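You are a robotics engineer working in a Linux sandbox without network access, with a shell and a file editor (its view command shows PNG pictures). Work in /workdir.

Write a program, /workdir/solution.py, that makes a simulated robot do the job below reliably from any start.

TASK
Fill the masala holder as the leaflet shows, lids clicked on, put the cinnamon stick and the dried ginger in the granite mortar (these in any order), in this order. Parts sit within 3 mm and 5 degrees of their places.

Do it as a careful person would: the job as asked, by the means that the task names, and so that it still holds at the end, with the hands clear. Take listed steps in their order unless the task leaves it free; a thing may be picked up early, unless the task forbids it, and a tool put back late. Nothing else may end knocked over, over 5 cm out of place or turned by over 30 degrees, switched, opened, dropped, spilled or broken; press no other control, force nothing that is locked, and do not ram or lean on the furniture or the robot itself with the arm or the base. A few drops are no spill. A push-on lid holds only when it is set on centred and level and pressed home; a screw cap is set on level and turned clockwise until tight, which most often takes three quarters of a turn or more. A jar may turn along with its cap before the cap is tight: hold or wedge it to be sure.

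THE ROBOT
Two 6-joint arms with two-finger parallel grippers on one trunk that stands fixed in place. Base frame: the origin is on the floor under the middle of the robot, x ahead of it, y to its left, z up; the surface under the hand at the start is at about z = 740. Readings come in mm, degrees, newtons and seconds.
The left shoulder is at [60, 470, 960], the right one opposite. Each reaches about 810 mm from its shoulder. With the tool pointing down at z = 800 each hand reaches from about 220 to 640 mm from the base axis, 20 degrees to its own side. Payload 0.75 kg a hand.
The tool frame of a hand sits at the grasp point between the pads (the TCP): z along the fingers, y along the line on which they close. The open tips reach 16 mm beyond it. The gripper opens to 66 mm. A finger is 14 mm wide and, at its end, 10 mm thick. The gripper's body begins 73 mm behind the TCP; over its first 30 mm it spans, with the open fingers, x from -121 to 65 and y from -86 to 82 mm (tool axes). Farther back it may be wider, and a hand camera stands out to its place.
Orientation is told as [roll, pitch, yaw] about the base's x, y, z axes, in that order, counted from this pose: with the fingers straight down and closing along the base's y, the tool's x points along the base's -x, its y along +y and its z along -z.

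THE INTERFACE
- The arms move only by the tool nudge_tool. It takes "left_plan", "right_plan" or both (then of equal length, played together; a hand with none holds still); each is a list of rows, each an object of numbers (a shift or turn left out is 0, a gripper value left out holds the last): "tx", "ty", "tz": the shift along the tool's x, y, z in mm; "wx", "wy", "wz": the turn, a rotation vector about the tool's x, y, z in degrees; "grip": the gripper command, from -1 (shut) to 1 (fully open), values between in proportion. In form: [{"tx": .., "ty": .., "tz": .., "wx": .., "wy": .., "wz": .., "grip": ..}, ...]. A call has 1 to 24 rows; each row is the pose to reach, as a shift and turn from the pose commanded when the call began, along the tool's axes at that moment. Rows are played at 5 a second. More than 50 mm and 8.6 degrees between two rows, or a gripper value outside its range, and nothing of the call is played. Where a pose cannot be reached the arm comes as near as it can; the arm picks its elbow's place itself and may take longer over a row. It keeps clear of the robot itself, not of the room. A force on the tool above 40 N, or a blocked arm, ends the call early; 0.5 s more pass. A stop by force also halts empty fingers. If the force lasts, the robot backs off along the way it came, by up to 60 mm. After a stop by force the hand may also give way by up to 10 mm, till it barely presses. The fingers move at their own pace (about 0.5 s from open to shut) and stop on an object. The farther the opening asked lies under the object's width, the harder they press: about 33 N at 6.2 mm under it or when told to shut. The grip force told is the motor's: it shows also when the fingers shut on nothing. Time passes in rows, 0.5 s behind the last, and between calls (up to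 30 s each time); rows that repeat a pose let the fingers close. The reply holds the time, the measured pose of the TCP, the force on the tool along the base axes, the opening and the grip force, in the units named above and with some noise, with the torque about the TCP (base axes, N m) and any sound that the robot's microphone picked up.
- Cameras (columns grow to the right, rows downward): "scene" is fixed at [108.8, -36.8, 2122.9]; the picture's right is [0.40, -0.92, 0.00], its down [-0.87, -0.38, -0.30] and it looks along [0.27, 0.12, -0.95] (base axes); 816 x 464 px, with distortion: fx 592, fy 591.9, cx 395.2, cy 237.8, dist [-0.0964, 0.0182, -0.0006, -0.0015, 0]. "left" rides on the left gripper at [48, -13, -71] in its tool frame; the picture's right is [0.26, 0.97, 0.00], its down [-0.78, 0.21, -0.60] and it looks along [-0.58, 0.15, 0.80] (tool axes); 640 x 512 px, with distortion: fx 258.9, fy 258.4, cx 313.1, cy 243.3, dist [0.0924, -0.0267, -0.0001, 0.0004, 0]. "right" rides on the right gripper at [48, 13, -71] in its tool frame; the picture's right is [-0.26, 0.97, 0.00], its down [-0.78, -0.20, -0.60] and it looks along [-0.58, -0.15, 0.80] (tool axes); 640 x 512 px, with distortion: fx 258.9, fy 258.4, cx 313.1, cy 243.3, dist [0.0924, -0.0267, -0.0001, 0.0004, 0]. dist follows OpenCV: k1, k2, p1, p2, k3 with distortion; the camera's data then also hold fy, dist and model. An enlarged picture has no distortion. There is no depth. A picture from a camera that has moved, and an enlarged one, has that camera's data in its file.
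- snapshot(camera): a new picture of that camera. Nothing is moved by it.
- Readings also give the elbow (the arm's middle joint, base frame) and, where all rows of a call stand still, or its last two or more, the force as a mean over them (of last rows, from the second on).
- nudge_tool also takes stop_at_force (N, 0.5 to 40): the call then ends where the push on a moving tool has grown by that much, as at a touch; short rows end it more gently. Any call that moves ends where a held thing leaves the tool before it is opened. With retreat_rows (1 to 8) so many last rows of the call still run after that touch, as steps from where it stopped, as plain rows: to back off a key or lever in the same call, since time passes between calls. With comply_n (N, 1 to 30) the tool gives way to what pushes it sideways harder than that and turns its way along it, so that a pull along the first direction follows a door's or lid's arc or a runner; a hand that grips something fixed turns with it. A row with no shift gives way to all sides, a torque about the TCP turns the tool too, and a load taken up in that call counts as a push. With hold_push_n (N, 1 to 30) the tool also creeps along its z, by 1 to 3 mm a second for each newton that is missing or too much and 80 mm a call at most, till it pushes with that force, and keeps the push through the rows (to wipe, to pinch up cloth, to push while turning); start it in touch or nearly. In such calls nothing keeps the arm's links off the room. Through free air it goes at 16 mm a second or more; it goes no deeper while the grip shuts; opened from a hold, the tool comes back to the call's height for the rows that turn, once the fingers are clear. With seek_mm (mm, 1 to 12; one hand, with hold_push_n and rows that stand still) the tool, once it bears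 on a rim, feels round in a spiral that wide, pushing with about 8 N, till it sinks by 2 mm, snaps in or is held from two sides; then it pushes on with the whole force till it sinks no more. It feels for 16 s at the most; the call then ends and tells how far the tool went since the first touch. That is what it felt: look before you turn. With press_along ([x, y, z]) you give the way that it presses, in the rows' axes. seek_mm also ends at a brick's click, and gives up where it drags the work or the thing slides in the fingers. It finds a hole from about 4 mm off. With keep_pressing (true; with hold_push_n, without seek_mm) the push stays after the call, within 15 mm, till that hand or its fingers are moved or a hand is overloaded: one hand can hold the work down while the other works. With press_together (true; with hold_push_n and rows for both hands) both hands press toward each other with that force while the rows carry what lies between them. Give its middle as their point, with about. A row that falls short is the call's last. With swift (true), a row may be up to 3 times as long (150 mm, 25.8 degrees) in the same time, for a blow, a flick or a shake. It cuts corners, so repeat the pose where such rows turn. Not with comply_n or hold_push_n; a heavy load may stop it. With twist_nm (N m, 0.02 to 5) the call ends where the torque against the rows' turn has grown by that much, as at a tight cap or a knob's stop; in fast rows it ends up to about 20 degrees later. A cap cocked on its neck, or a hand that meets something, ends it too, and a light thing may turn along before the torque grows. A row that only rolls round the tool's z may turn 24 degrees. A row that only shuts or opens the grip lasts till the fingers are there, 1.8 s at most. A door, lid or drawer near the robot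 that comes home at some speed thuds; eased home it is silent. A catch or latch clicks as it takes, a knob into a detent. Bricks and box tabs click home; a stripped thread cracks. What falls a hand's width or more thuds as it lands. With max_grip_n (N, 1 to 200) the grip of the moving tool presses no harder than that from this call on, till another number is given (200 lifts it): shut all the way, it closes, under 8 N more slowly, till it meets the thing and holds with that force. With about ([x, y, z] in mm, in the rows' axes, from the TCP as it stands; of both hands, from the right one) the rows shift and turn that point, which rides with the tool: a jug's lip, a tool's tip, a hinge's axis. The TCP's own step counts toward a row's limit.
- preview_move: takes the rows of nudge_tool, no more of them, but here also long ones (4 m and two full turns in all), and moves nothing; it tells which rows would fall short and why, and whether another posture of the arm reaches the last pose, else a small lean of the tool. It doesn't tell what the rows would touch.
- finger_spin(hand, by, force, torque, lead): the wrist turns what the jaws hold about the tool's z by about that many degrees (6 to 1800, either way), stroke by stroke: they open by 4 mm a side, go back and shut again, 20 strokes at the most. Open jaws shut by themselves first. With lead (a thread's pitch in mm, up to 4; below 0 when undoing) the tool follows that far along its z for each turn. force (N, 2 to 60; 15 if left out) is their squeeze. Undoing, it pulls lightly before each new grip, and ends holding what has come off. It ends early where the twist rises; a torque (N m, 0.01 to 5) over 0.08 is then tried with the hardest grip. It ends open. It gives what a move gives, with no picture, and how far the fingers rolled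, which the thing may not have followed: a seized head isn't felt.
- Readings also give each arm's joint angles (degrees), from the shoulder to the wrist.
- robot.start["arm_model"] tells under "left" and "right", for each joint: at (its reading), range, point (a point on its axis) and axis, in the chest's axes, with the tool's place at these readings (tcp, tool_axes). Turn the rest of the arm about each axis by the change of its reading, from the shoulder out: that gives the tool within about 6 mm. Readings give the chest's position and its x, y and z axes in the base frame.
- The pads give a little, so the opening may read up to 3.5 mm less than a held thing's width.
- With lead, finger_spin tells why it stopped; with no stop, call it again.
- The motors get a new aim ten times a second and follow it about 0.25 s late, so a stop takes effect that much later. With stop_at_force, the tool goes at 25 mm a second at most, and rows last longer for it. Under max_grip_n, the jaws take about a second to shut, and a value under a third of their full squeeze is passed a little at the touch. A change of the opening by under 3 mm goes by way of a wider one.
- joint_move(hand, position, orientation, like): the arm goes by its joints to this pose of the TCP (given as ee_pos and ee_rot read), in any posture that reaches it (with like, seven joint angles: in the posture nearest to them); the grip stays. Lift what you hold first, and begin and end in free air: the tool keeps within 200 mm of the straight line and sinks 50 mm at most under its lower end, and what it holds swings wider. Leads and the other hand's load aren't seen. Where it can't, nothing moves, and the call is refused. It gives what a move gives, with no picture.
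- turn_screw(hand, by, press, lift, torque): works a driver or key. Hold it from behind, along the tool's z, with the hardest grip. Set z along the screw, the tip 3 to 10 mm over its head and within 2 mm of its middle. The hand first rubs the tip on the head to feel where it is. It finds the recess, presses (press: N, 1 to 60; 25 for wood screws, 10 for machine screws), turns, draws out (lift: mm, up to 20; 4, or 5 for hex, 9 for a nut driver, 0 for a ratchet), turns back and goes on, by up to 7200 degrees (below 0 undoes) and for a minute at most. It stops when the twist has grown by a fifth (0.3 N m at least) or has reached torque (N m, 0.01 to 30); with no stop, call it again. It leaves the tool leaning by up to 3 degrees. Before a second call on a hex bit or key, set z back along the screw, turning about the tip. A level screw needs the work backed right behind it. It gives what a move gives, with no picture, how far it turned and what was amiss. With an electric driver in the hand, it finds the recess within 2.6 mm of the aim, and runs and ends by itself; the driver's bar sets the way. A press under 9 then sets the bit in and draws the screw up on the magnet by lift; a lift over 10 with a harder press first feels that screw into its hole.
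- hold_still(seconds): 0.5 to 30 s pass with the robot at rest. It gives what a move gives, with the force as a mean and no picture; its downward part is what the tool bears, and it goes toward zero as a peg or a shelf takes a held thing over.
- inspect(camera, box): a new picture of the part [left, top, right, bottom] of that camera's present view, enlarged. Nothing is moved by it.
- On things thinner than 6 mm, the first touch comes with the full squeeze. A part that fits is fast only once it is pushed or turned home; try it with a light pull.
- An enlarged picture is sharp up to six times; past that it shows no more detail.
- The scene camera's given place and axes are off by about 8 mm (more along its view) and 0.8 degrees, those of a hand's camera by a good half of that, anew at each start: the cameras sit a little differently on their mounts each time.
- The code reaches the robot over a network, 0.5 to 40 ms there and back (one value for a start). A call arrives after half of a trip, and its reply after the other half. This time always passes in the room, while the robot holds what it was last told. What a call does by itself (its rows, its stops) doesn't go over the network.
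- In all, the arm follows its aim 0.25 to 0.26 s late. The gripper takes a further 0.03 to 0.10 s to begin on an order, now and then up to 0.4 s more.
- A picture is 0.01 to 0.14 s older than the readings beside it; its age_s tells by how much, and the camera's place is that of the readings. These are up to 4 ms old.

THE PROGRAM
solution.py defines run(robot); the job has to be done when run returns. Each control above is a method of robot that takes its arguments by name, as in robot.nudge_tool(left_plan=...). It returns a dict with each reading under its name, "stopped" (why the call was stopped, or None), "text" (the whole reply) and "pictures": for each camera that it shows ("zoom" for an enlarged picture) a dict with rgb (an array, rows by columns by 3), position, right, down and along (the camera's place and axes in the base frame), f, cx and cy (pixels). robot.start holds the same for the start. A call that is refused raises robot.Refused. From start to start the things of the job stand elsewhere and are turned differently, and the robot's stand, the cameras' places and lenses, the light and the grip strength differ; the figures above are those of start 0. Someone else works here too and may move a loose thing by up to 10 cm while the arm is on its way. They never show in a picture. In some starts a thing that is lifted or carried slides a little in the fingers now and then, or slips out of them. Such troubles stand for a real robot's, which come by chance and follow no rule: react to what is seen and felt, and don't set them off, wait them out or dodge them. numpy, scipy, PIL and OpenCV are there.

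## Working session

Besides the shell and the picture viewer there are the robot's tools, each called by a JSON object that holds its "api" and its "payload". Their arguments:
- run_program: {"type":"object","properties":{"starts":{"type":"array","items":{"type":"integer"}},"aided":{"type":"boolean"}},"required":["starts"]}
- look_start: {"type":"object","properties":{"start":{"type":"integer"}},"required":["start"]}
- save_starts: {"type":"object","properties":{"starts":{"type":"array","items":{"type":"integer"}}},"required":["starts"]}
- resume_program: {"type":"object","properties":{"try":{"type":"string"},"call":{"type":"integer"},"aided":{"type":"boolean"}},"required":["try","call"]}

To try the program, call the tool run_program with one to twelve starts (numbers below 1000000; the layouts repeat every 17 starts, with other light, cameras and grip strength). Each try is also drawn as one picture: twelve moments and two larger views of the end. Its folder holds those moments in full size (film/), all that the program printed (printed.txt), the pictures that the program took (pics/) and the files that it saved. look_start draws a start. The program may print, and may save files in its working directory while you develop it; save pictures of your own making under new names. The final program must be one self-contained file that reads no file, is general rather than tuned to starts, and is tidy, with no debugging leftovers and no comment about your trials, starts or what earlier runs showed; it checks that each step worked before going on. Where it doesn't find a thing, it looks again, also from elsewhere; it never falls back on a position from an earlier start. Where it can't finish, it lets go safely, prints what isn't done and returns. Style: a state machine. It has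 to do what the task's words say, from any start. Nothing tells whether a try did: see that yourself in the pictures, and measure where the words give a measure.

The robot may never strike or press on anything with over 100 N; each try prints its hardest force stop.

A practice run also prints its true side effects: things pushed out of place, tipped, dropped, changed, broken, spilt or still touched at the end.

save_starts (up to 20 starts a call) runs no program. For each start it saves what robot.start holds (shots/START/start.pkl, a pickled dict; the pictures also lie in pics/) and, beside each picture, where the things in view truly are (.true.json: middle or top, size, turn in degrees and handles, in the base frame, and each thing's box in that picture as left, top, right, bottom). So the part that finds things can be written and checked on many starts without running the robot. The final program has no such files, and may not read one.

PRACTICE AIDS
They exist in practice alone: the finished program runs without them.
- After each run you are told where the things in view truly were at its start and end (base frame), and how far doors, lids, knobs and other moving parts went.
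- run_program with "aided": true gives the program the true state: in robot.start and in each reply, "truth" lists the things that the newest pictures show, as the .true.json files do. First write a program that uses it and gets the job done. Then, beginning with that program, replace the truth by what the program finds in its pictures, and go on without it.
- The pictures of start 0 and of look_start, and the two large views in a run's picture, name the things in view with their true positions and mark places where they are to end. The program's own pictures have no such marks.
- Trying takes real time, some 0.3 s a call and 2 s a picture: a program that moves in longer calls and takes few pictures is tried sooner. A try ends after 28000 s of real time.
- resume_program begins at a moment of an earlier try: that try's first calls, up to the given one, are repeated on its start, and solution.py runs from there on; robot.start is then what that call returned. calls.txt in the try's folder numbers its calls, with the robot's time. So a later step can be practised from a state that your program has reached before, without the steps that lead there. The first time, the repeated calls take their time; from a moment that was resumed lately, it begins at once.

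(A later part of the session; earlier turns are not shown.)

```bash
cd /workdir; cat dev/o.sh; for s in 1021 1024 1026 1031; do echo == $s; grep -n -B14 -A3 SETBACK runs/033_start$s/out.txt | cut -c1-200; done
```

```text
#!/bin/bash
# o.sh run t0 t1 [width]
awk -v a=${2:-0} -v b=${3:-99999} '/^ *[0-9]+\.[0-9] [a-z_]+$/ {t=$1; if ($2=="approach"||$2=="recover"||$2=="search"||$2=="draw_holder"||$2=="press_from_above") if (t>=a&&t<=b) print; next} t>=a&&t<=b {print}' runs/$1/out.txt | cut -c1-${4:-170} | sed 's/  */ /g'
== 1021
160- 472.5 adapt
161-    adapt tea tin in its well 0.44182358620376727 [ 561.43 -143.76  753.14]
162- 472.5 carry
163- 475.4 aim
164-    in hand [-0.04  0.2   0.32  0.15 -0.15  0.01] support 0.88 142 width 41.5
165-    holder [ 0.98 -1.88 -0.38 -0.07  0.17 -0.18] support 1.00 202
166- 475.4 insert
167-    trimmed [ 1.6 -0.6 11.1] 0.8 [0.6, 0.4, -0.3] []
168-    entered [3.2 1.5 9.8] 1.0 [0.7, 0.1, 7.8] []
169-    feel [0. 0.] [0.9 0.  9.2] 0.6 [-1.7, -1.4, 6.1] []
170-    feel [0. 0.] [ 0.7 -0.   9.1] 0.6 [2.8, 0.8, 9.9] []
171-    feel [0.35 1.25] [ 0.5 -0.1  9. ] 0.5 [1.8, -0.8, 9.6] []
172-    feel [-0.91  0.93] [-1.7 -0.8  8.4] 0.6 [-1.2, -1.7, 9.0] []
173-    down [2.5 1.2 8.1] 0.8 [-3.3, -1.4, 15.8] []
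174:SETBACK Setback('the tea tin does not go in') 
175- 491.1 recover
176- 493.4 carry
177- 501.2 aim
== 1024
23- 163.2 insert
24-    trimmed [-0.3 -0.3 12. ] 0.5 [-1.5, 1.3, 1.1] []
25-    entered [-0.1 -0.4  5.3] 0.5 [-0.4, 2.0, 0.5] []
26-    down [-0.  -0.7 -0.6] 0.2 [-5.5, 4.2, 2.5] []
27- 172.9 release
28- 176.7 check
29-    check [-1.03 -1.12 -0.03] lean 1.1 yaw 43.4 pitch -0.9 support 0.67 114 holder 0.90 183 []
30- 176.7 survey
31-    54 holder [450.82  67.04] -87.1 mor(379,-175,746/0) clo(338,471,746/0) tea(543,359,746/0) car(336,337,746/0) lid(416,475,746/0) lid(621,190,745/10) lid(534,529,741/2) lid(615,280,745/10) pes(53
32- 183.3 choose
33-    tea left to None tilt 0 effort 5.3 
34- 183.3 approach
35-    found [ 4.1  -0.68  0.64] lean 0.0 (0.0) yaw 0.0 support 0.09 0.09 15
36-    found [4.86 1.12 1.24] lean 0.0 (0.0) yaw -0.0 support 0.18 0.15 30
37:SETBACK Setback('the tea tin is not where it was') 
38- 200.3 recover
39- 203.4 survey
40-    68 holder [450.82  67.04] -87.1 mor(379,-175,746/0) clo(338,471,746/0) tea(563,407,746/0) car(336,337,746/0) lid(416,475,746/0) lid(621,190,745/10) lid(534,529,741/3) lid(615,280,745/10) pes(53
== 1026
1-   0.0 wake
2-  13.1 survey
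3-    12 holder [543.76  21.59] -90.1 mor(491,-347,746/0) tea(761,365,740/0) pep(476,378,746/0) car(552,427,746/0) clo(363,195,746/0) lid(730,230,744/8) lid(699,473,741/2) lid(542,272,746/0) lid(651,3
4-  13.1 calibrate
5-    fingers [-2.25 -1.13 -2.82  0.13  0.19  0.17] support 0.97 115
6-    left 7 worst 0.9 offsets [ 0.09 -0.25 -0.44 -1.07  1.28  1.66] base [ 1.13  6.15 -0.3  -0.18  0.12  0.  ] mount [ 1.59 -3.7   1.06 -0.24  0.06  0.14]
7-    fingers [-2.1  -0.19 -2.08 -0.06 -0.13 -0.46] support 0.99 117
8-    right 2 worst 0.4 offsets [ 0.9   0.27 -0.82 -3.84  0.48  5.52] base [-5.78  8.34 -0.04 -0.02  0.    0.  ] mount [ 0.2  -2.78  0.41  0.09 -0.37  0.07]
9:SETBACK Setback("the right hand's pictures of the holder do not agree") 
10- 142.7 recover
11- 146.0 survey
12-    43 holder [601.36  -0.45] -89.5 mor(491,-347,746/0) tea(761,365,740/0) pep(476,378,746/0) car(552,427,746/0) clo(363,195,746/0) lid(730,230,744/8) lid(699,473,741/2) lid(651,364,746/0) lid(541,
== 1031
190-    press [ 0.54 -0.73  0.08] [-0.2, 1.6, 11.3] []
191-    press [ 0.2  -0.48 -1.21] [4.5, -3.2, 14.0] ['snap']
192- 551.0 release
193- 554.7 check
194-    check [-0.17 -2.08  0.86] lean 0.8 yaw 50.4 pitch -0.4 support 0.94 73 holder 0.94 204 ['snap']
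195- 554.7 survey
196-    190 holder [486.87   1.65] -91.4 mor(318,-262,746/0) lid(414,429,746/11) lid(557,425,746/11) pes(555,-280,746/0) sco(608,-289,746/0) cin(308,1,746/0) gin(321,146,746/0)
197- 560.3 choose
198-    lid left to lid on the clove tin tilt 8 effort 1.7 
199- 560.3 approach
200-    found [-0.65 -0.83  2.02] lean 12.3 (11.5) yaw -0.0 support 1.00 1.00 78
201- 571.0 grasp
202-    found [-2.07  0.75 -0.07] lean 11.9 (12.3) yaw 0.0 support 0.01 0.00 0
203-    found [2.51 3.49 0.37] lean 11.2 (12.3) yaw 0.0 support 0.05 0.00 3
204:SETBACK Setback('the lid is no longer in sight') 
205- 572.9 recover
206- 576.9 survey
207-    206 holder [486.87   1.65] -91.4 mor(318,-262,746/0) lid(598,475,740/0) lid(414,429,746/11) pes(555,-280,746/0) sco(608,-288,746/0) cin(308,1,746/0) gin(322,146,746/0)
```

```bash
cd /workdir && cat dev/st_long.py | head -40; ls runs/033_start1026 runs/033_start1026/film; cat runs/033_start1026/printed.txt | head
```

```text
import glob,re,sys,numpy as np
def vec(s): return [float(x) for x in re.search(r'\[([^\]]*)\]',s).group(1).split()]
for name in ('scoop','pestle'):
    print(name)
    for f in sorted(glob.glob('/workdir/runs/0[23]*/out.txt')):
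        run=f.split('/')[-2]
        if run<(sys.argv[1] if len(sys.argv)>1 else '028'): continue
        L=open(f).read().split('\n'); on=False; row=''
        for l in L:
            if re.match(r'\s+\w+ (left|right) to ',l): on=('to %s in'%name) in l; row=''
            if not on: continue
            s=l.strip()
            if s.startswith('in hand'): row+=' ih %s'%np.round(vec(s),1)[[0,2,4]]
            if s.startswith('trimmed'): row+=' T%s'%vec(s)
            if s.startswith('feel'): row+='f'
            if s.startswith('down'): row+=' D%s'%vec(s)
            if s.startswith('check'): print(' ',run.replace('start',''),row,'|',np.round(vec(s),1),re.search(r'lean \S+ yaw \S+',s).group(0)); on=False
runs/033_start1026:
calls.txt
film
film.png
log.pkl
out.txt
pics
printed.txt
solution.py

runs/033_start1026/film:
00_0s.png
01_51s.png
02_79s.png
03_124s.png
04_182s.png
05_261s.png
06_356s.png
07_502s.png
08_696s.png
09_908s.png
10_1007s.png
11_1178s.png
Setback: the right hand's pictures of the holder do not agree
```

```bash
cd /workdir && dev/o.sh 033_start1021 400 640 200; echo ======; dev/o.sh 033_start1026 140 420 200 | head -80
```

```text
 115 holder [495.48 -23.9 ] -89.7 mor(458,-302,746/0) tea(326,7,746/0) lid(717,300,740/0) lid(535,366,746/0) lid(566,196,746/0) lid(451,383,746/0) pes(570,-311,746/0) sco(325,-285,746/0) cin(307,27
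 tea right to tea tin in its well tilt 8 effort 1.1 
 407.3 approach
 found [ 1.27 1.08 -1.74] lean 0.1 (0.0) yaw 0.0 support 0.80 0.71 135
 found [-0.14 0.21 -0.39] lean 0.0 (0.1) yaw -0.0 support 0.74 0.65 124
 at [-1.56 -0.41 -2.11] dz 2.3 q2 45.9 q5 52.7
 width 42.6 31.9
 in hand [-2.72 0.47 0.78 0.24 0.6 0.01] support 0.80 122 width 42.6
 holder [ 0.19 -0.56 -0.37 -0.07 0.2 -0. ] support 0.99 195
 trimmed [-0.6 -0.4 27.1] 0.6 [5.8, 2.4, 13.3] []
 entered [ 1.5 1. 24.4] 1.0 [-4.1, -4.2, 31.6] []
 feel [0. 0.] [ 1.7 1.3 24.2] 1.2 [2.7, 0.0, 30.4] []
 feel [0. 0.] [ 0.8 0.7 24.2] 0.8 [4.7, 2.6, 25.2] []
 feel [0.35 1.25] [-0.3 0.1 24.1] 0.7 [1.3, -0.5, 20.9] []
 feel [-0.91 0.93] [-0.2 -0.2 24. ] 0.9 [4.9, 0.1, 25.0] []
 feel [-1.26 -0.33] [-0.9 -0.4 24.2] 1.1 [2.0, -1.7, 21.9] []
 feel [-0.35 -1.25] [-0.8 -0.4 24.1] 1.1 [1.3, -1.4, 22.8] []
 feel [ 0.91 -0.93] [-0.8 -0.4 24. ] 0.9 [2.0, 1.4, 23.5] []
 feel [1.26 0.33] [ 0.3 0.3 23.7] 0.7 [0.4, 0.0, 31.7] []
 feel [-2.23 1.34] [ 0.3 0.3 23.8] 0.9 [1.6, -2.5, 27.0] []
 feel [-2.27 -1.26] [-0.7 -0.2 24. ] 1.0 [7.6, 3.8, 25.8] []
 feel [-0.05 -2.6 ] [-2.4 -1.4 24.2] 0.8 [7.4, 3.5, 24.9] []
 feel [ 2.23 -1.34] [-1.2 -0.7 23.8] 0.2 [-1.1, 0.9, 33.0] []
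 feel [2.27 1.26] [ 2.3 1.1 23.9] 1.1 [-9.0, -5.3, 34.9] []
 feel [0.05 2.6 ] [ 2.2 0.8 24.1] 1.0 [-6.8, -4.9, 29.0] []
 feel [-2.61 -3.03] [-0. -0.3 24.2] 0.4 [8.2, 5.0, 26.2] []
 feel [ 1.31 -3.78] [-1.9 -1.6 24.5] 0.8 [1.4, 4.0, 20.3] []
 feel [ 3.93 -0.75] [ 0.1 -0.3 24.4] 1.6 [-6.8, 0.5, 30.5] []
 feel [2.61 3.03] [ 3.8 1.7 24.7] 2.2 [-9.3, -3.1, 34.5] []
 feel [-1.31 3.78] [ 2.7 0.6 24.1] 1.1 [-0.5, -0.5, 31.9] []
 feel [-3.93 0.75] [ 0.2 -0.9 24.2] 0.9 [8.9, 2.8, 26.8] []
 wider 24 0.85 137 from 0.31 45
 in hand [ -2.64 -0.34 -26.1 -0.43 1.05 -0.04] support 0.85 137 width 41.5
 adapt tea tin in its well 0.44182358620376727 [ 561.43 -143.76 753.14]
 in hand [-0.04 0.2 0.32 0.15 -0.15 0.01] support 0.88 142 width 41.5
 holder [ 0.98 -1.88 -0.38 -0.07 0.17 -0.18] support 1.00 202
 trimmed [ 1.6 -0.6 11.1] 0.8 [0.6, 0.4, -0.3] []
 entered [3.2 1.5 9.8] 1.0 [0.7, 0.1, 7.8] []
 feel [0. 0.] [0.9 0. 9.2] 0.6 [-1.7, -1.4, 6.1] []
 feel [0. 0.] [ 0.7 -0. 9.1] 0.6 [2.8, 0.8, 9.9] []
 feel [0.35 1.25] [ 0.5 -0.1 9. ] 0.5 [1.8, -0.8, 9.6] []
 feel [-0.91 0.93] [-1.7 -0.8 8.4] 0.6 [-1.2, -1.7, 9.0] []
 down [2.5 1.2 8.1] 0.8 [-3.3, -1.4, 15.8] []
SETBACK Setback('the tea tin does not go in') 
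 491.1 recover
 in hand [ 4.96 -0.33 -0.74 0.16 -5.58 0.03] support 0.79 128 width 41.6
 down [0.04 0.47 0.33] [-2.5, -5.2, 0.8]
 131 holder [496.95 -23.26] -89.4 mor(458,-302,746/0) tea(324,11,746/0) lid(717,300,740/0) lid(566,196,746/0) lid(535,366,746/0) lid(451,383,746/0) pes(570,-311,746/0) sco(325,-285,746/0) cin(307,2
 tea right to tea tin in its well tilt 16 effort 1.2 
 511.4 approach
 found [ 1.48 1.52 -2.17] lean 0.0 (0.0) yaw -0.0 support 0.74 0.65 125
 found [ 0.06 -0.05 0.24] lean 0.1 (0.0) yaw 0.0 support 0.70 0.63 117
 at [-1.81 -0.02 -0.96] dz 1.4 q2 42.6 q5 40.3
 width 43.0 31.7
 in hand [-2.43 0.44 1.72 0.17 0.34 0.01] support 0.88 137 width 43.0
 holder [ 0.63 -1.23 -1.1 -0.07 0.11 0.05] support 0.97 155
 trimmed [-0. 0.4 14.7] 0.4 [1.3, 1.0, 0.7] []
 entered [-1. -0.1 3.8] 0.5 [-0.6, -0.6, 1.1] []
 down [1.5 0.5 0. ] 0.6 [-0.4, -0.8, 5.8] []
 check [-1.07 1.36 -0.59] lean 0.7 yaw 112.3 pitch 0.2 support 0.76 129 holder 0.98 155 []
 145 holder [496.95 -23.24] -89.4 mor(458,-302,746/0) lid(717,300,740/0) lid(535,366,746/0) lid(566,196,746/0) lid(451,383,746/0) pes(570,-311,746/0) sco(325,-285,746/0) cin(307,275,746/0) gin(320,
 lid left to lid on the cardamom tin tilt 30 effort 3.9 
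 551.8 approach
 found [-0.89 0.7 1.51] lean 0.1 (0.0) yaw 0.0 support 0.83 0.72 65
 found [ 0.34 -0.45 -0.78] lean 0.1 (0.1) yaw 0.0 support 0.90 0.84 70
 at [-0. 0.67 -0.23] dz 0.2 q2 46.3 q5 30.4
 width 50.3 32.2
 in hand [ 0.65 -0.28 -1.26 0.76 -1.75 0.12] support 0.67 51 width 50.3
 holder [-0.25 -0.84 0.02 -0.07 -0.02 -0.02] support 0.94 187
 tin [ 0.64 0.52 -0.4 ] support 0.67 90
 trimmed [-0.4 0.2 11.8] 0.2 [2.2, -1.6, 1.0] []
 entered [0.3 0.2 7.4] 0.1 [-1.4, 0.8, 1.6] []
 feel [0. 0.] [0.3 0.2 7.4] 0.1 [-1.4, 0.8, 1.6] []
 feel [0. 0.] [0.3 0.2 7.4] 0.1 [-1.4, 0.8, 1.6] []
 feel [0.35 1.25] [-0.1 0.7 4.9] 0.2 [0.7, -1.3, 1.4] []
 caught [-0.4 1. 1. ] 0.4 [-6.0, 3.1, 2.5] []
 down [ 1.2 -0.6 0.7] 0.4 [0.6, -0.6, 4.9] []
 press [ 0.98 -0.68 -0.15] [-0.6, -0.9, 9.2] []
 press [ 0.87 -0.19 -1.04] [1.0, -0.9, 13.9] ['snap']
 check [-0.75 -0.03 -0.07] lean 0.5 yaw 47.4 pitch 0.4 support 0.88 69 holder 0.95 198 ['snap']
 159 holder [496.98 -23.25] -89.4 mor(458,-302,746/0) lid(717,300,740/0) lid(535,366,746/0) lid(451,383,746/0) pes(570,-311,746/0) sco(325,-285,746/0) cin(307,275,746/0) gin(320,-179,746/0)
 lid left to None tilt 0 effort 6.0 
 596.5 approach
 found [-0.88 -0.46 2.76] lean 0.0 (0.0) yaw 0.0 support 0.91 0.82 71
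 found [ 0.04 -0.28 -0.7 ] lean 0.1 (0.0) yaw 0.0 support 0.94 0.92 73
 at [-1.35 -0.06 -0.17] dz 0.2 q2 30.8 q5 41.3
 width 50.3 31.6
 in hand [ 0.6 0.19 -0.84 0.97 -1.8 0.02] support 0.85 66 width 50.3
 down [ 1.85 -1.98 1.87] [-2.4, 2.9, 4.4]
 172 holder [496.98 -23.25] -89.4 mor(458,-302,746/0) lid(717,300,740/0) lid(535,366,746/0) lid(331,67,746/0) pes(570,-311,746/0) sco(325,-285,746/0) cin(307,275,746/0) gin(320,-179,746/0)
 lid right to lid on the pepper tin tilt 24 effort 2.6 
 632.1 approach
 found [ 0.72 -0.37 0.31] lean 0.1 (0.0) yaw -0.0 support 1.00 1.00 78
 found [-0.03 -0.28 -0.06] lean 0.2 (0.1) yaw 0.0 support 0.97 0.94 76
 at [-0.19 -0.55 -0.12] dz 0.2 q2 48.9 q5 32.8
 width 50.2 32.1
======
 142.7 recover
 43 holder [601.36 -0.45] -89.5 mor(491,-347,746/0) tea(761,365,740/0) pep(476,378,746/0) car(552,427,746/0) clo(363,195,746/0) lid(730,230,744/8) lid(699,473,741/2) lid(651,364,746/0) lid(541,272
 left 7 worst 0.8 offsets [ 0.08 0.07 -0.54 -1.1 1.22 1.68] base [ 1.38 6.97 1.38 -0.3 0.12 0. ] mount [ 1.62 -3.5 1.04 -0.13 0.02 0.11]
 right 7 worst 1.8 offsets [ 1.35 0.39 -0.74 -3.7 0.61 5.94] base [-0.51 5.87 1.18 0.04 0.01 0. ] mount [-0.11 -2.97 0.26 0.13 -0.36 0.11]
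 69 holder [601.36 -0.46] -89.5 mor(491,-347,746/0) tea(761,365,740/0) pep(477,378,746/0) car(552,427,746/0) clo(363,195,746/0) lid(730,230,744/8) lid(699,473,741/2) lid(651,364,746/0) lid(542,272
 clove left to None tilt 0 effort 8.9 
 244.2 approach
 found [0.02 0.31 1.1 ] lean 0.0 (0.0) yaw -0.0 support 0.76 0.76 127
 found [ 0.21 -0.2 0.22] lean 0.1 (0.0) yaw -0.0 support 0.72 0.70 120
 at [-0.24 -0.07 -0.04] dz 0.0 q2 29.7 q5 44.1
 width 43.4 20.9
 in hand [ 0.02 0.11 -0.17 -0.04 -0.07 0. ] support 0.87 145 width 43.4
 down [ 0.5 -0.47 0.39] [-1.6, 0.3, 4.5]
 84 holder [601.35 -0.46] -89.5 mor(491,-347,746/0) tea(761,365,740/0) pep(477,378,746/0) car(552,427,746/0) clo(440,221,746/0) lid(730,230,744/8) lid(699,473,741/2) lid(651,364,746/0) lid(542,272
 cinnamon left to None tilt 8 effort 4.7 
 280.8 approach
 found [-0.26 -0.34 -1. ] lean 0.0 (0.0) yaw -0.0 support 1.00 1.00 64
 found [-0.1 0.2 0.2] lean 0.0 (0.0) yaw 0.0 support 0.98 0.94 63
 at [ 0.95 -0.4 -0.73] dz 0.6 q2 51.0 q5 55.0
 width 13.7 21.0
 in hand [ 0.95 -0.45 -0.37 -0.03 -0.15 -0.56] support 1.00 43 width 13.7
 down [ 0.13 -1.26 -1.05] [-2.7, 3.5, 0.6]
 99 holder [601.35 -0.45] -89.5 mor(491,-347,746/0) tea(761,365,740/0) pep(477,378,746/0) car(552,427,746/0) clo(440,221,746/0) lid(730,230,744/8) lid(699,473,741/2) lid(651,364,746/0) lid(541,272
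 336.5 draw_holder
 holder [ 0.42 0.02 0.03 -0.1 -0.06 0.04] support 0.95 296
 pulled [-79.84 -0.5 4.28] [-83.16 0. 0. ] [558.35 8.88] -79.48049130867217
 112 holder [558.81 11.01] -79.6 mor(491,-347,746/0) tea(761,365,740/0) pep(476,378,746/0) car(552,427,746/0) clo(440,221,746/0) lid(731,230,744/8) lid(699,473,741/2) lid(542,272,746/0) lid(651,36
 pepper left to None tilt 0 effort 11.3 
 375.8 approach
 found [ 1.19 -1.19 0.78] lean 0.2 (0.0) yaw 0.0 support 0.79 0.77 132
 found [-0.31 0.08 0.12] lean 0.2 (0.2) yaw 0.0 support 0.80 0.77 132
 at [ 0.71 0.11 -1.97] dz 2.0 q2 30.9 q5 45.4
 width 43.4 21.1
 in hand [ 0.77 0.43 -0.5 0.14 -0.09 0. ] support 0.88 146 width 43.4
 down [-1.15 -0.09 -0.01] [0.4, -0.5, 1.7]
 127 holder [558.81 11.01] -79.6 mor(491,-347,746/0) tea(761,365,740/0) car(552,427,746/0) pep(372,137,746/0) clo(440,221,746/0) lid(731,230,744/8) lid(699,473,741/2) lid(542,272,746/0) lid(651,36
 pepper right to pepper tin in its well tilt 48 effort 7.9 
 414.5 approach
 found [-1.59 0.26 0.67] lean 0.1 (0.0) yaw 0.0 support 0.74 0.70 103
```

```bash
cd /workdir && ./py dev/st_long.py 033; cat src/40_arm.py
```

```text
scoop
  033_1020  ih [-2.6 -2.4  3. ] T[-0.4, -0.1, 12.5]ffffff D[-2.7, -2.7, 0.9] | [ 0.2  0.5 -1.4] lean 3.0 yaw 1.0
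  033_1021  ih [-0.4 -0.2  0.2] T[0.7, 0.1, 7.8] D[-0.3, -0.2, 4.5] | [-1.2  0.4  1.3] lean 0.9 yaw -0.1
  033_1022  ih [-0.1 -0.4  0.2] T[-0.4, 0.2, 11.5] D[-0.6, 0.6, 3.4] | [-1.6  2.1  2.2] lean 3.3 yaw -0.3
  033_1023  ih [-0.7 -0.9  1.5] T[-0.8, -0.0, 12.8] D[-0.5, 0.2, 4.5] | [0.4 0.4 0.6] lean 0.9 yaw -0.3
  033_1024  ih [-1.8 -1.8  2.6] T[0.0, -0.3, 14.3] D[0.2, -0.8, 3.2] | [ 2.3 -0.5 -0.4] lean 1.5 yaw -0.4
  033_1025  ih [-1.5 -1.4  1.9] T[-0.3, -0.2, 13.6] D[0.3, -0.2, 2.2] | [ 2.1 -1.2  0.3] lean 1.3 yaw -0.2
  033_1026  ih [-0.3 -1.   1.3] T[-0.2, 0.2, 12.1] D[0.2, 0.0, 5.9] | [-0.1 -0.4 -1.4] lean 2.4 yaw 0.0
  033_1027  ih [-0.4 -0.8  1.5] T[0.0, 0.1, 13.8] D[0.3, -0.4, 3.8] | [-0.1 -0.5 -2.4] lean 3.9 yaw 0.1
  033_1028  ih [-1.7 -1.   1.5] T[-1.1, -0.1, 13.1]ffff D[-2.1, 0.1, 2.5] | [-1.9 -1.3  0.1] lean 1.2 yaw -0.5
  033_1031  ih [-0.6 -0.7 -0.1] T[1.0, 0.6, 11.0]f D[-2.3, -1.4, 3.9] | [ 2.4 -0.2 -0.8] lean 1.6 yaw 0.0
pestle
  033_1020  ih [-0.8  1.8 -0.1] T[-0.1, -0.4, 9.6] D[-0.2, -0.5, 9.3] | [ 4.1 -2.2  4.1] lean 3.3 yaw -0.4
  033_1021  ih [ 1.6  0.9 -0.2] T[0.8, -0.8, 7.8]ffffffffffffffffffff ih [ 0.2  0.4 -0.2] T[-0.3, 0.2, 9.2] D[0.4, -0.3, 8.3] | [-0.4  2.   3. ] lean 3.7 yaw -0.6
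  033_1022  ih [-0.9  2.2 -0.1] T[-0.1, 0.2, 10.7] D[0.1, 0.3, 7.6] | [2.3 1.4 1.5] lean 1.4 yaw 0.2
  033_1023  ih [ 0.3  1.4 -0.2] T[0.4, -0.3, 11.8] D[0.4, -0.5, 6.1] | [0.2 2.1 1.6] lean 3.3 yaw -0.3
  033_1024  ih [ 0.6 -0.3 -1. ] T[0.2, -0.9, 6.8] D[0.8, 0.1, 6.1] | [ 4.8 -0.8  3.8] lean 2.7 yaw -0.6
  033_1025  ih [-1.   1.4 -0.7] T[-0.2, -0.2, 10.4] D[0.0, 0.2, 6.6] | [ 3.2 -1.5  3.2] lean 5.4 yaw -0.7
  033_1026  ih [-1.6  1.6  0.5] T[1.1, 1.1, 7.0] D[0.0, -0.4, 7.4] | [ 0.8 -0.4  1.4] lean 5.7 yaw -2.1
  033_1027  ih [ 0.3  0.6 -0.6] T[0.0, -0.2, 10.1] D[-0.2, -0.3, 7.3] | [ 2.6 -2.2  4.2] lean 3.0 yaw -0.3
  033_1028  ih [ 1.4  1.5 -0.6] T[-0.4, -0.1, 6.0]ffffffffffffffffffff ih [-0.5 -0.3  0.4] T[-0.1, 0.5, 10.3] D[0.0, 0.3, 6.2] | [1.9 0.3 5.1] lean 1.8 yaw 0.3
  033_1031  ih [ 0.   0.8 -0.1] T[-0.0, -0.3, 8.9] D[-0.1, -0.4, 7.3] | [2.1 1.  3.1] lean 0.7 yaw 0.5


# ---------------------------------------------------------------- the arms

SIDES = {"left": 1, "right": -1}
UPPER_ARM, FOREARM, HAND = np.array([59.5, 0, 300]), 300.0, 199.75
LOWEST_JOINTS = np.array([-170, -95, 22, -150, 12, -165]) * DEG
HIGHEST_JOINTS = np.array([170, 69.7, 170, 150, 122, 165]) * DEG
STIFFNESS = np.array([3.4, 3.4, 3.4, 1.3, 1.3, 1.3]) / DEG
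SHOULDER_TORQUE = 13.0


def shoulder(hand):
    return np.array([60.0, 470.0 * SIDES[hand], 960.0])


def chain(hand, joints):
    """The tool's pose, the six joint axes and a point on each of them."""
    base = rot_z(joints[0])
    elbow = shoulder(hand) + base @ rot_y(joints[1]) @ UPPER_ARM
    forearm = base @ rot_y(joints[1] + joints[2])
    wrist = elbow + FOREARM * forearm[:, 2]
    rolled = forearm @ rot_z(joints[3])
    rotation = rolled @ rot_y(joints[4]) @ rot_z(joints[5])
    axes = np.array([UP, base[:, 1], base[:, 1], forearm[:, 2], rolled[:, 1], rotation[:, 2]])
    points = np.array([shoulder(hand), shoulder(hand), elbow, wrist, wrist, wrist])
    return pose(wrist + HAND * rotation[:, 2], rotation), axes, points


def forward(hand, joints):
    return chain(hand, joints)[0]


def backward(hand, tool, least_elbow=0.0):
    """The joint angles for a tool pose, or for each of a stack; where that is too far, the hand ends short of it."""
    x, y, z = (tool[..., :3, 3] - HAND * tool[..., :3, 2] - shoulder(hand)).T
    upper, offset = np.linalg.norm(UPPER_ARM), np.arctan2(UPPER_ARM[0], UPPER_ARM[2])
    bend = np.arccos(np.clip((x * x + y * y + z * z - upper ** 2 - FOREARM ** 2) / (2 * upper * FOREARM), -1, 1))
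    bend = np.maximum(bend, least_elbow - offset)
    lean = np.arctan2(np.hypot(x, y), z) - np.arctan2(FOREARM * np.sin(bend), upper + FOREARM * np.cos(bend))
    heading = np.arctan2(y, x)
    ahead, aside, upward = np.moveaxis(tool[..., :3, :3], (-2, -1), (0, 1))
    ahead, aside = np.cos(heading) * ahead + np.sin(heading) * aside, np.cos(heading) * aside - np.sin(heading) * ahead
    cos, sin = np.cos(lean + bend), np.sin(lean + bend)
    across, along = cos * ahead - sin * upward, sin * ahead + cos * upward
    return np.array([heading, lean - offset, bend + offset, np.arctan2(aside[2], across[2]),
                     np.arccos(np.clip(along[2], -1, 1)), np.arctan2(along[1], -along[0])]).T


def joint_room(joints):
    return np.minimum(joints - LOWEST_JOINTS, HIGHEST_JOINTS - joints).min(-1)


def torques(hand, joints, force, own_weight=True):
    """What the arm's weight and a force (N) on the tool do to each joint, in N m."""
    tool, axes, points = chain(hand, joints)
    loads = [(tool[:3, 3], np.asarray(force, float), 6)]
    if own_weight:
        loads += [(points[1:3].mean(0), -12.8 * UP, 2), (points[2:4].mean(0), -9.8 * UP, 3),
                  (apply(tool, (-10, 0, -120)), -8.8 * UP, 6)]
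    return sum((np.cross(place - points, pull) * axes).sum(1) * (np.arange(6) < count)
               for place, pull, count in loads) / 1000


def overloaded(joints, mass):
    """Whether the shoulder is too weak to lift a thing of this mass (kg) here; it can still hold and lower it."""
    _, lean, bend, roll, wrist, _ = joints.T
    weight, slope = 9.81 * mass, lean + bend
    upper = UPPER_ARM[0] * np.cos(lean) + UPPER_ARM[2] * np.sin(lean)
    hand = np.sin(slope) * np.cos(wrist) + np.cos(slope) * np.sin(wrist) * np.cos(roll)
    torque = upper * (25 + weight) + FOREARM * np.sin(slope) * (13.7 + weight) + HAND * hand * (3.5 + weight)
    return torque / 1000 > SHOULDER_TORQUE


def aimed(azimuth, tilt, roll=0.0):
    """The tool's rotation with the fingers tilted from straight down toward an azimuth."""
    return rot_z(azimuth) @ rot_y(np.pi - tilt) @ rot_z(roll)


class Calibration:
    """Where the hand and its camera truly are at given joint readings.

    The numbers: six joint offsets, the joints' give under load, a step of the base and one of the camera's seat.
    They are fitted to views (joint angles with the camera's true pose) and to where the camera sees the fingertips.
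    """

    EXPECTED = np.r_[np.zeros(6), np.array([0, 0.05, 0.05, 0.5, 0.5, 0]) * DEG, np.zeros(12)]
    SPREAD = np.r_[np.full(6, 2 * DEG), np.array([1e-4, 0.05, 0.05, 0.3, 0.3, 1e-4]) * DEG,
                   spread((15, 15, 3), (0.25, 0.25, 1e-4)), spread(6, 0.45)]

    def __init__(self, hand, mount):
        self.hand, self.given_mount, self.fingertips = hand, mount, None
        self.forget()

    def forget(self):
        self.views = []
        self.adopt(self.EXPECTED)

    def adopt(self, numbers):
        self.numbers = numbers
        self.base = pose(shoulder(self.hand)) @ step(numbers[12:18]) @ pose(-shoulder(self.hand))
        self.from_base = inverse(self.base)
        self.mount = self.given_mount @ step(numbers[18:])

    def errors(self, joints, load):
        return self.numbers[:6] + self.numbers[6:12] * torques(self.hand, joints, -9.81 * load * UP)

    def tool(self, joints, load=0.0):
        return self.base @ forward(self.hand, joints + self.errors(joints, load))

    def joints(self, tool, load=0.0):
        true = backward(self.hand, self.from_base @ tool, LOWEST_JOINTS[2] + self.numbers[2])
        return true - self.errors(true - self.errors(true, load), load)

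    def rough_joints(self, tool):
        return backward(self.hand, self.from_base @ tool) - self.numbers[:6]

    def misses(self, numbers):
        self.adopt(numbers)
        parts = [(numbers - self.EXPECTED) / self.SPREAD]
        parts += [as_step(inverse(self.tool(joints)) @ camera @ inverse(self.mount)) / spread(0.6, 0.17)
                  for joints, camera in self.views]
        if self.fingertips is not None:
            parts.append((apply(self.mount, self.fingertips) - FINGERTIPS) / 0.3)
        return np.concatenate(parts)

    def solve(self):
        """Fit the numbers; gives the worst miss as a multiple of the usual one."""
        numbers = self.numbers
        for _ in range(3):
            misses = self.misses(numbers)
            slopes = np.array([self.misses(numbers + 1e-3 * nudge) - misses for nudge in np.diag(self.SPREAD)]).T / 1e-3
            numbers = numbers - self.SPREAD * np.linalg.lstsq(slopes, misses, rcond=None)[0]
        return np.abs(self.misses(numbers)[len(numbers):]).max()


class Stopped(Exception):
    """A move ended early."""


def eased(count):
    """Fractions of a way that starts and ends gently."""
    even = np.arange(1, count + 1) / count
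    return 0.3 * even + 0.7 * even ** 2 * (3 - 2 * even)


class Arm:
    """One arm. It is commanded joint by joint, so that each joint's friction can be allowed for."""

    def __init__(self, robot, hand):
        self.robot, self.hand, self.side = robot, hand, SIDES[hand]
        self.load, self.sounds, self.in_step = 0.0, [], False
        self.learned, self.mishaps = np.zeros((2, 6)), []
        self.take(robot.start)
        self.commanded = self.reading
        self.model = Calibration(hand, inverse(self.reading) @ Picture.of(robot.start["pictures"][hand]).camera)

    def take(self, reply):
        self.reply = reply
        swing = Rotation.from_euler("xyz", reply[self.hand + "_ee_rot"], degrees=True).as_matrix()
        self.reading = pose(reply[self.hand + "_ee_pos"], swing @ rot_y(np.pi))
        self.joints = backward(self.hand, self.reading)
        self.opening, self.squeeze = reply[self.hand + "_gripper_width"], reply[self.hand + "_finger_force"]
        self.sounds += re.findall("snap|click|pop", str(reply.get("heard")))

    @property
    def clicked(self):
        """Whether the last that was heard of a lid is that it went on."""
        return bool(self.sounds) and self.sounds[-1] != "pop"

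    @property
    def tool(self):
        return self.model.tool(self.joints, self.load)

    @property
    def pinned(self):
        """Whether the arm is stretched too far to lift what it holds."""
        return overloaded(self.joints, self.load)

    @property
    def command(self):
        return backward(self.hand, self.commanded)

    def picture(self):
        picture = Picture.of(self.robot.snapshot(camera=self.hand)["pictures"][self.hand])
        self.reading = picture.camera @ inverse(self.model.given_mount)
        self.joints = backward(self.hand, self.reading)
        picture.camera = self.tool @ self.model.mount
        return picture

    def enlargement(self, box):
        picture = Picture.of(self.robot.inspect(camera=self.hand, box=box)["pictures"]["zoom"])
        picture.camera = self.tool @ self.model.mount @ inverse(self.reading @ self.model.given_mount) @ picture.camera
        return picture

    def lag(self, joints, direction):
        """By how much the command must lead these joint angles, moving in this direction (-1..1 for each)."""
        load = -9.81 * self.load * UP
        weight = torques(self.hand, joints, load)[1]
        sag = torques(self.hand, joints, load, own_weight=False) / STIFFNESS
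        rising = np.array([0.15, 0.1 - 0.05 * weight, -0.2, 0.1, 0, 0.1]) * DEG + self.learned[1]
        falling = np.array([-0.15, -0.9 - 0.2 * weight, -0.8, -0.1, -0.15, -0.1]) * DEG + self.learned[0]
        return falling + (rising - falling) * (direction + 1) / 2 - sag

    def play(self, commands, opening=None, **options):
        """Play joint commands, one a row."""
        poses, last = [], self.commanded
        for joints in commands:
            goal = forward(self.hand, joints)
            gap = as_step(inverse(last) @ goal)
            count = int(max(np.linalg.norm(gap[:3]) / 49, np.linalg.norm(gap[3:]) / (8.4 * DEG))) + 1
            poses += [between(last, goal, (index + 1) / count) for index in range(count)]
            last = goal
        for first in range(0, len(poses), 24):
            part = poses[first:first + 24]
            steps = [as_step(inverse(self.commanded) @ goal) / spread(1, 1) for goal in part]
            rows = [dict(zip(("tx", "ty", "tz", "wx", "wy", "wz"), map(float, six))) for six in steps]
            if opening is not None:
                rows[0]["grip"] = float(np.clip(opening / 33 - 1, -1, 1))
            self.take(self.robot.nudge_tool(**{self.hand + "_plan": rows}, **options))
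            self.commanded = part[-1]
            trace(self, part, opening)  #DEV
            if self.reply["stopped"]:
                note('    STOP', self.reply['text'][:300].replace('\n', ' | '))  #DEV
                self.commanded, self.in_step = self.reading, False
                raise Stopped(self.reply["stopped"])

    def follow(self, path, free=True, **options):
        """Run through these joint angles, leading each joint by its lag. A move through free air teaches the lag."""
        commands, last, direction = [], self.joints, np.zeros(6)
        for joints in path:
            moving = np.abs(joints - last) > 0.08 * DEG
            if direction[1] < 0 and moving[1] and joints[1] > last[1]:
                commands += commands[-1:]
            direction = np.where(moving, np.sign(joints - last), direction)
            commands.append(joints + self.lag(joints, direction))
            last = np.where(moving, joints, last)
        self.play(commands, **options)
        keep(what='miss', hand=self.hand, free=free, load=self.load, direction=direction, miss=path[-1] - self.joints, dz=(self.tool - self.model.tool(path[-1], self.load))[:3, 3], joints=self.joints, time=self.reply['time_s'])  #DEV
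        if free:
            miss = np.clip(path[-1] - self.joints, -0.5 * DEG, 0.5 * DEG) * [0.3, 0.3, 0.15, 0, 0, 0]
            self.learned += miss * [direction < 0, direction > 0]

    def paced(self, poses, speed):
        """Joint angles, one set a row, for a gentle run through these tool poses at about speed (mm a row)."""
        joints = np.array([self.model.joints(where, self.load) for where in poses])
        shifts = np.linalg.norm(np.diff([where[:3, 3] for where in poses], axis=0), axis=1)
        swings = np.abs(np.diff(joints, axis=0)).max(1) / (0.18 * DEG)
        rows = np.r_[0, np.cumsum(np.maximum(shifts, swings) / speed + 1e-6)]
        times = rows[-1] * eased(int(rows[-1] * 1.3) + 2)
        return list(np.array([np.interp(times, rows, angles) for angles in joints.T]).T)

    def run_along(self, legs, speed, **options):
        self.follow([joints for poses in legs for joints in self.paced(poses, speed)], **options)

    def glide(self, goal, speed=14, **options):
        """Move the tool along a straight line."""
        self.run_along([[between(self.tool, goal, part) for part in np.linspace(0, 1, 8)]], speed, **options)

    def trim(self, point, target, tolerance=0.5, tries=5):
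        """Bring a point of the tool over a target with the wrist alone, the other joints being too coarse for that."""
        for index in range(tries + 1):
            miss = (target - apply(self.tool, point))[:2]
            if np.linalg.norm(miss) < tolerance or index == tries:
                return np.linalg.norm(miss)
            tool, axes, points = chain(self.hand, self.joints)
            slopes = np.cross(axes, apply(tool, point) - points)[3:5, :2].T
            change = np.linalg.solve(slopes.T @ slopes + 30 ** 2 * np.eye(2), slopes.T @ miss)
            self.play([self.command + np.r_[0, 0, 0, np.clip(change, -1.5 * DEG, 1.5 * DEG), 0]])

    def sink(self, depth):
        """Go down by a few mm from where the tool is, keeping whatever the wrist has been trimmed by."""
        lower = self.model.joints(shifted(self.tool, -UP * depth), self.load)
        change, command = lower - self.joints, self.command
        if change[1] > -0.1 * DEG:
            command[1] = max(command[1], self.joints[1] + self.lag(self.joints, 1)[1])
        else:
            command[1] = self.joints[1] + self.lag(self.joints, -1)[1]
        self.play([command + part * change for part in eased(2 + int(depth / 4))])

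    def push(self, newtons):
        """Press down harder by this much."""
        self.play([self.command + torques(self.hand, self.joints, -newtons * UP, own_weight=False) / STIFFNESS])

    def relax(self):
        """Stop pressing on whatever the tool touches."""
        self.play([self.joints + self.lag(self.joints, 0)] * 2)

    def grip(self, opening):
        self.play([self.command] * 2, opening)

    def sweep(self, goal, **options):
        """Go straight to these joint angles."""
        count = int(np.abs(goal - self.joints).max() / (5 * DEG)) + 3
        self.follow([self.joints + part * (goal - self.joints) for part in eased(count)], **options)

    def jump(self, goal):
        """Go to a pose that is given in full, so that the commanded pose is a known one again."""
        angles = Rotation.from_matrix(goal[:3, :3] @ rot_y(np.pi)).as_euler("xyz", degrees=True)
        self.take(self.robot.joint_move(hand=self.hand, position=goal[:3, 3].tolist(), orientation=angles.tolist(),
                                        like=list(self.reply[self.hand + "_joint angles"])))
        self.commanded, self.in_step = goal, True

    def resync(self):
        if not self.in_step:
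            self.jump(shifted(self.reading, 15 * UP))

    def resting(self, heading):
        """Joint angles with the hand high and near the shoulder, turned inward by a heading."""
        return np.array([-heading * self.side, -10 * DEG, 95 * DEG, 0, 90 * DEG, 0])
```

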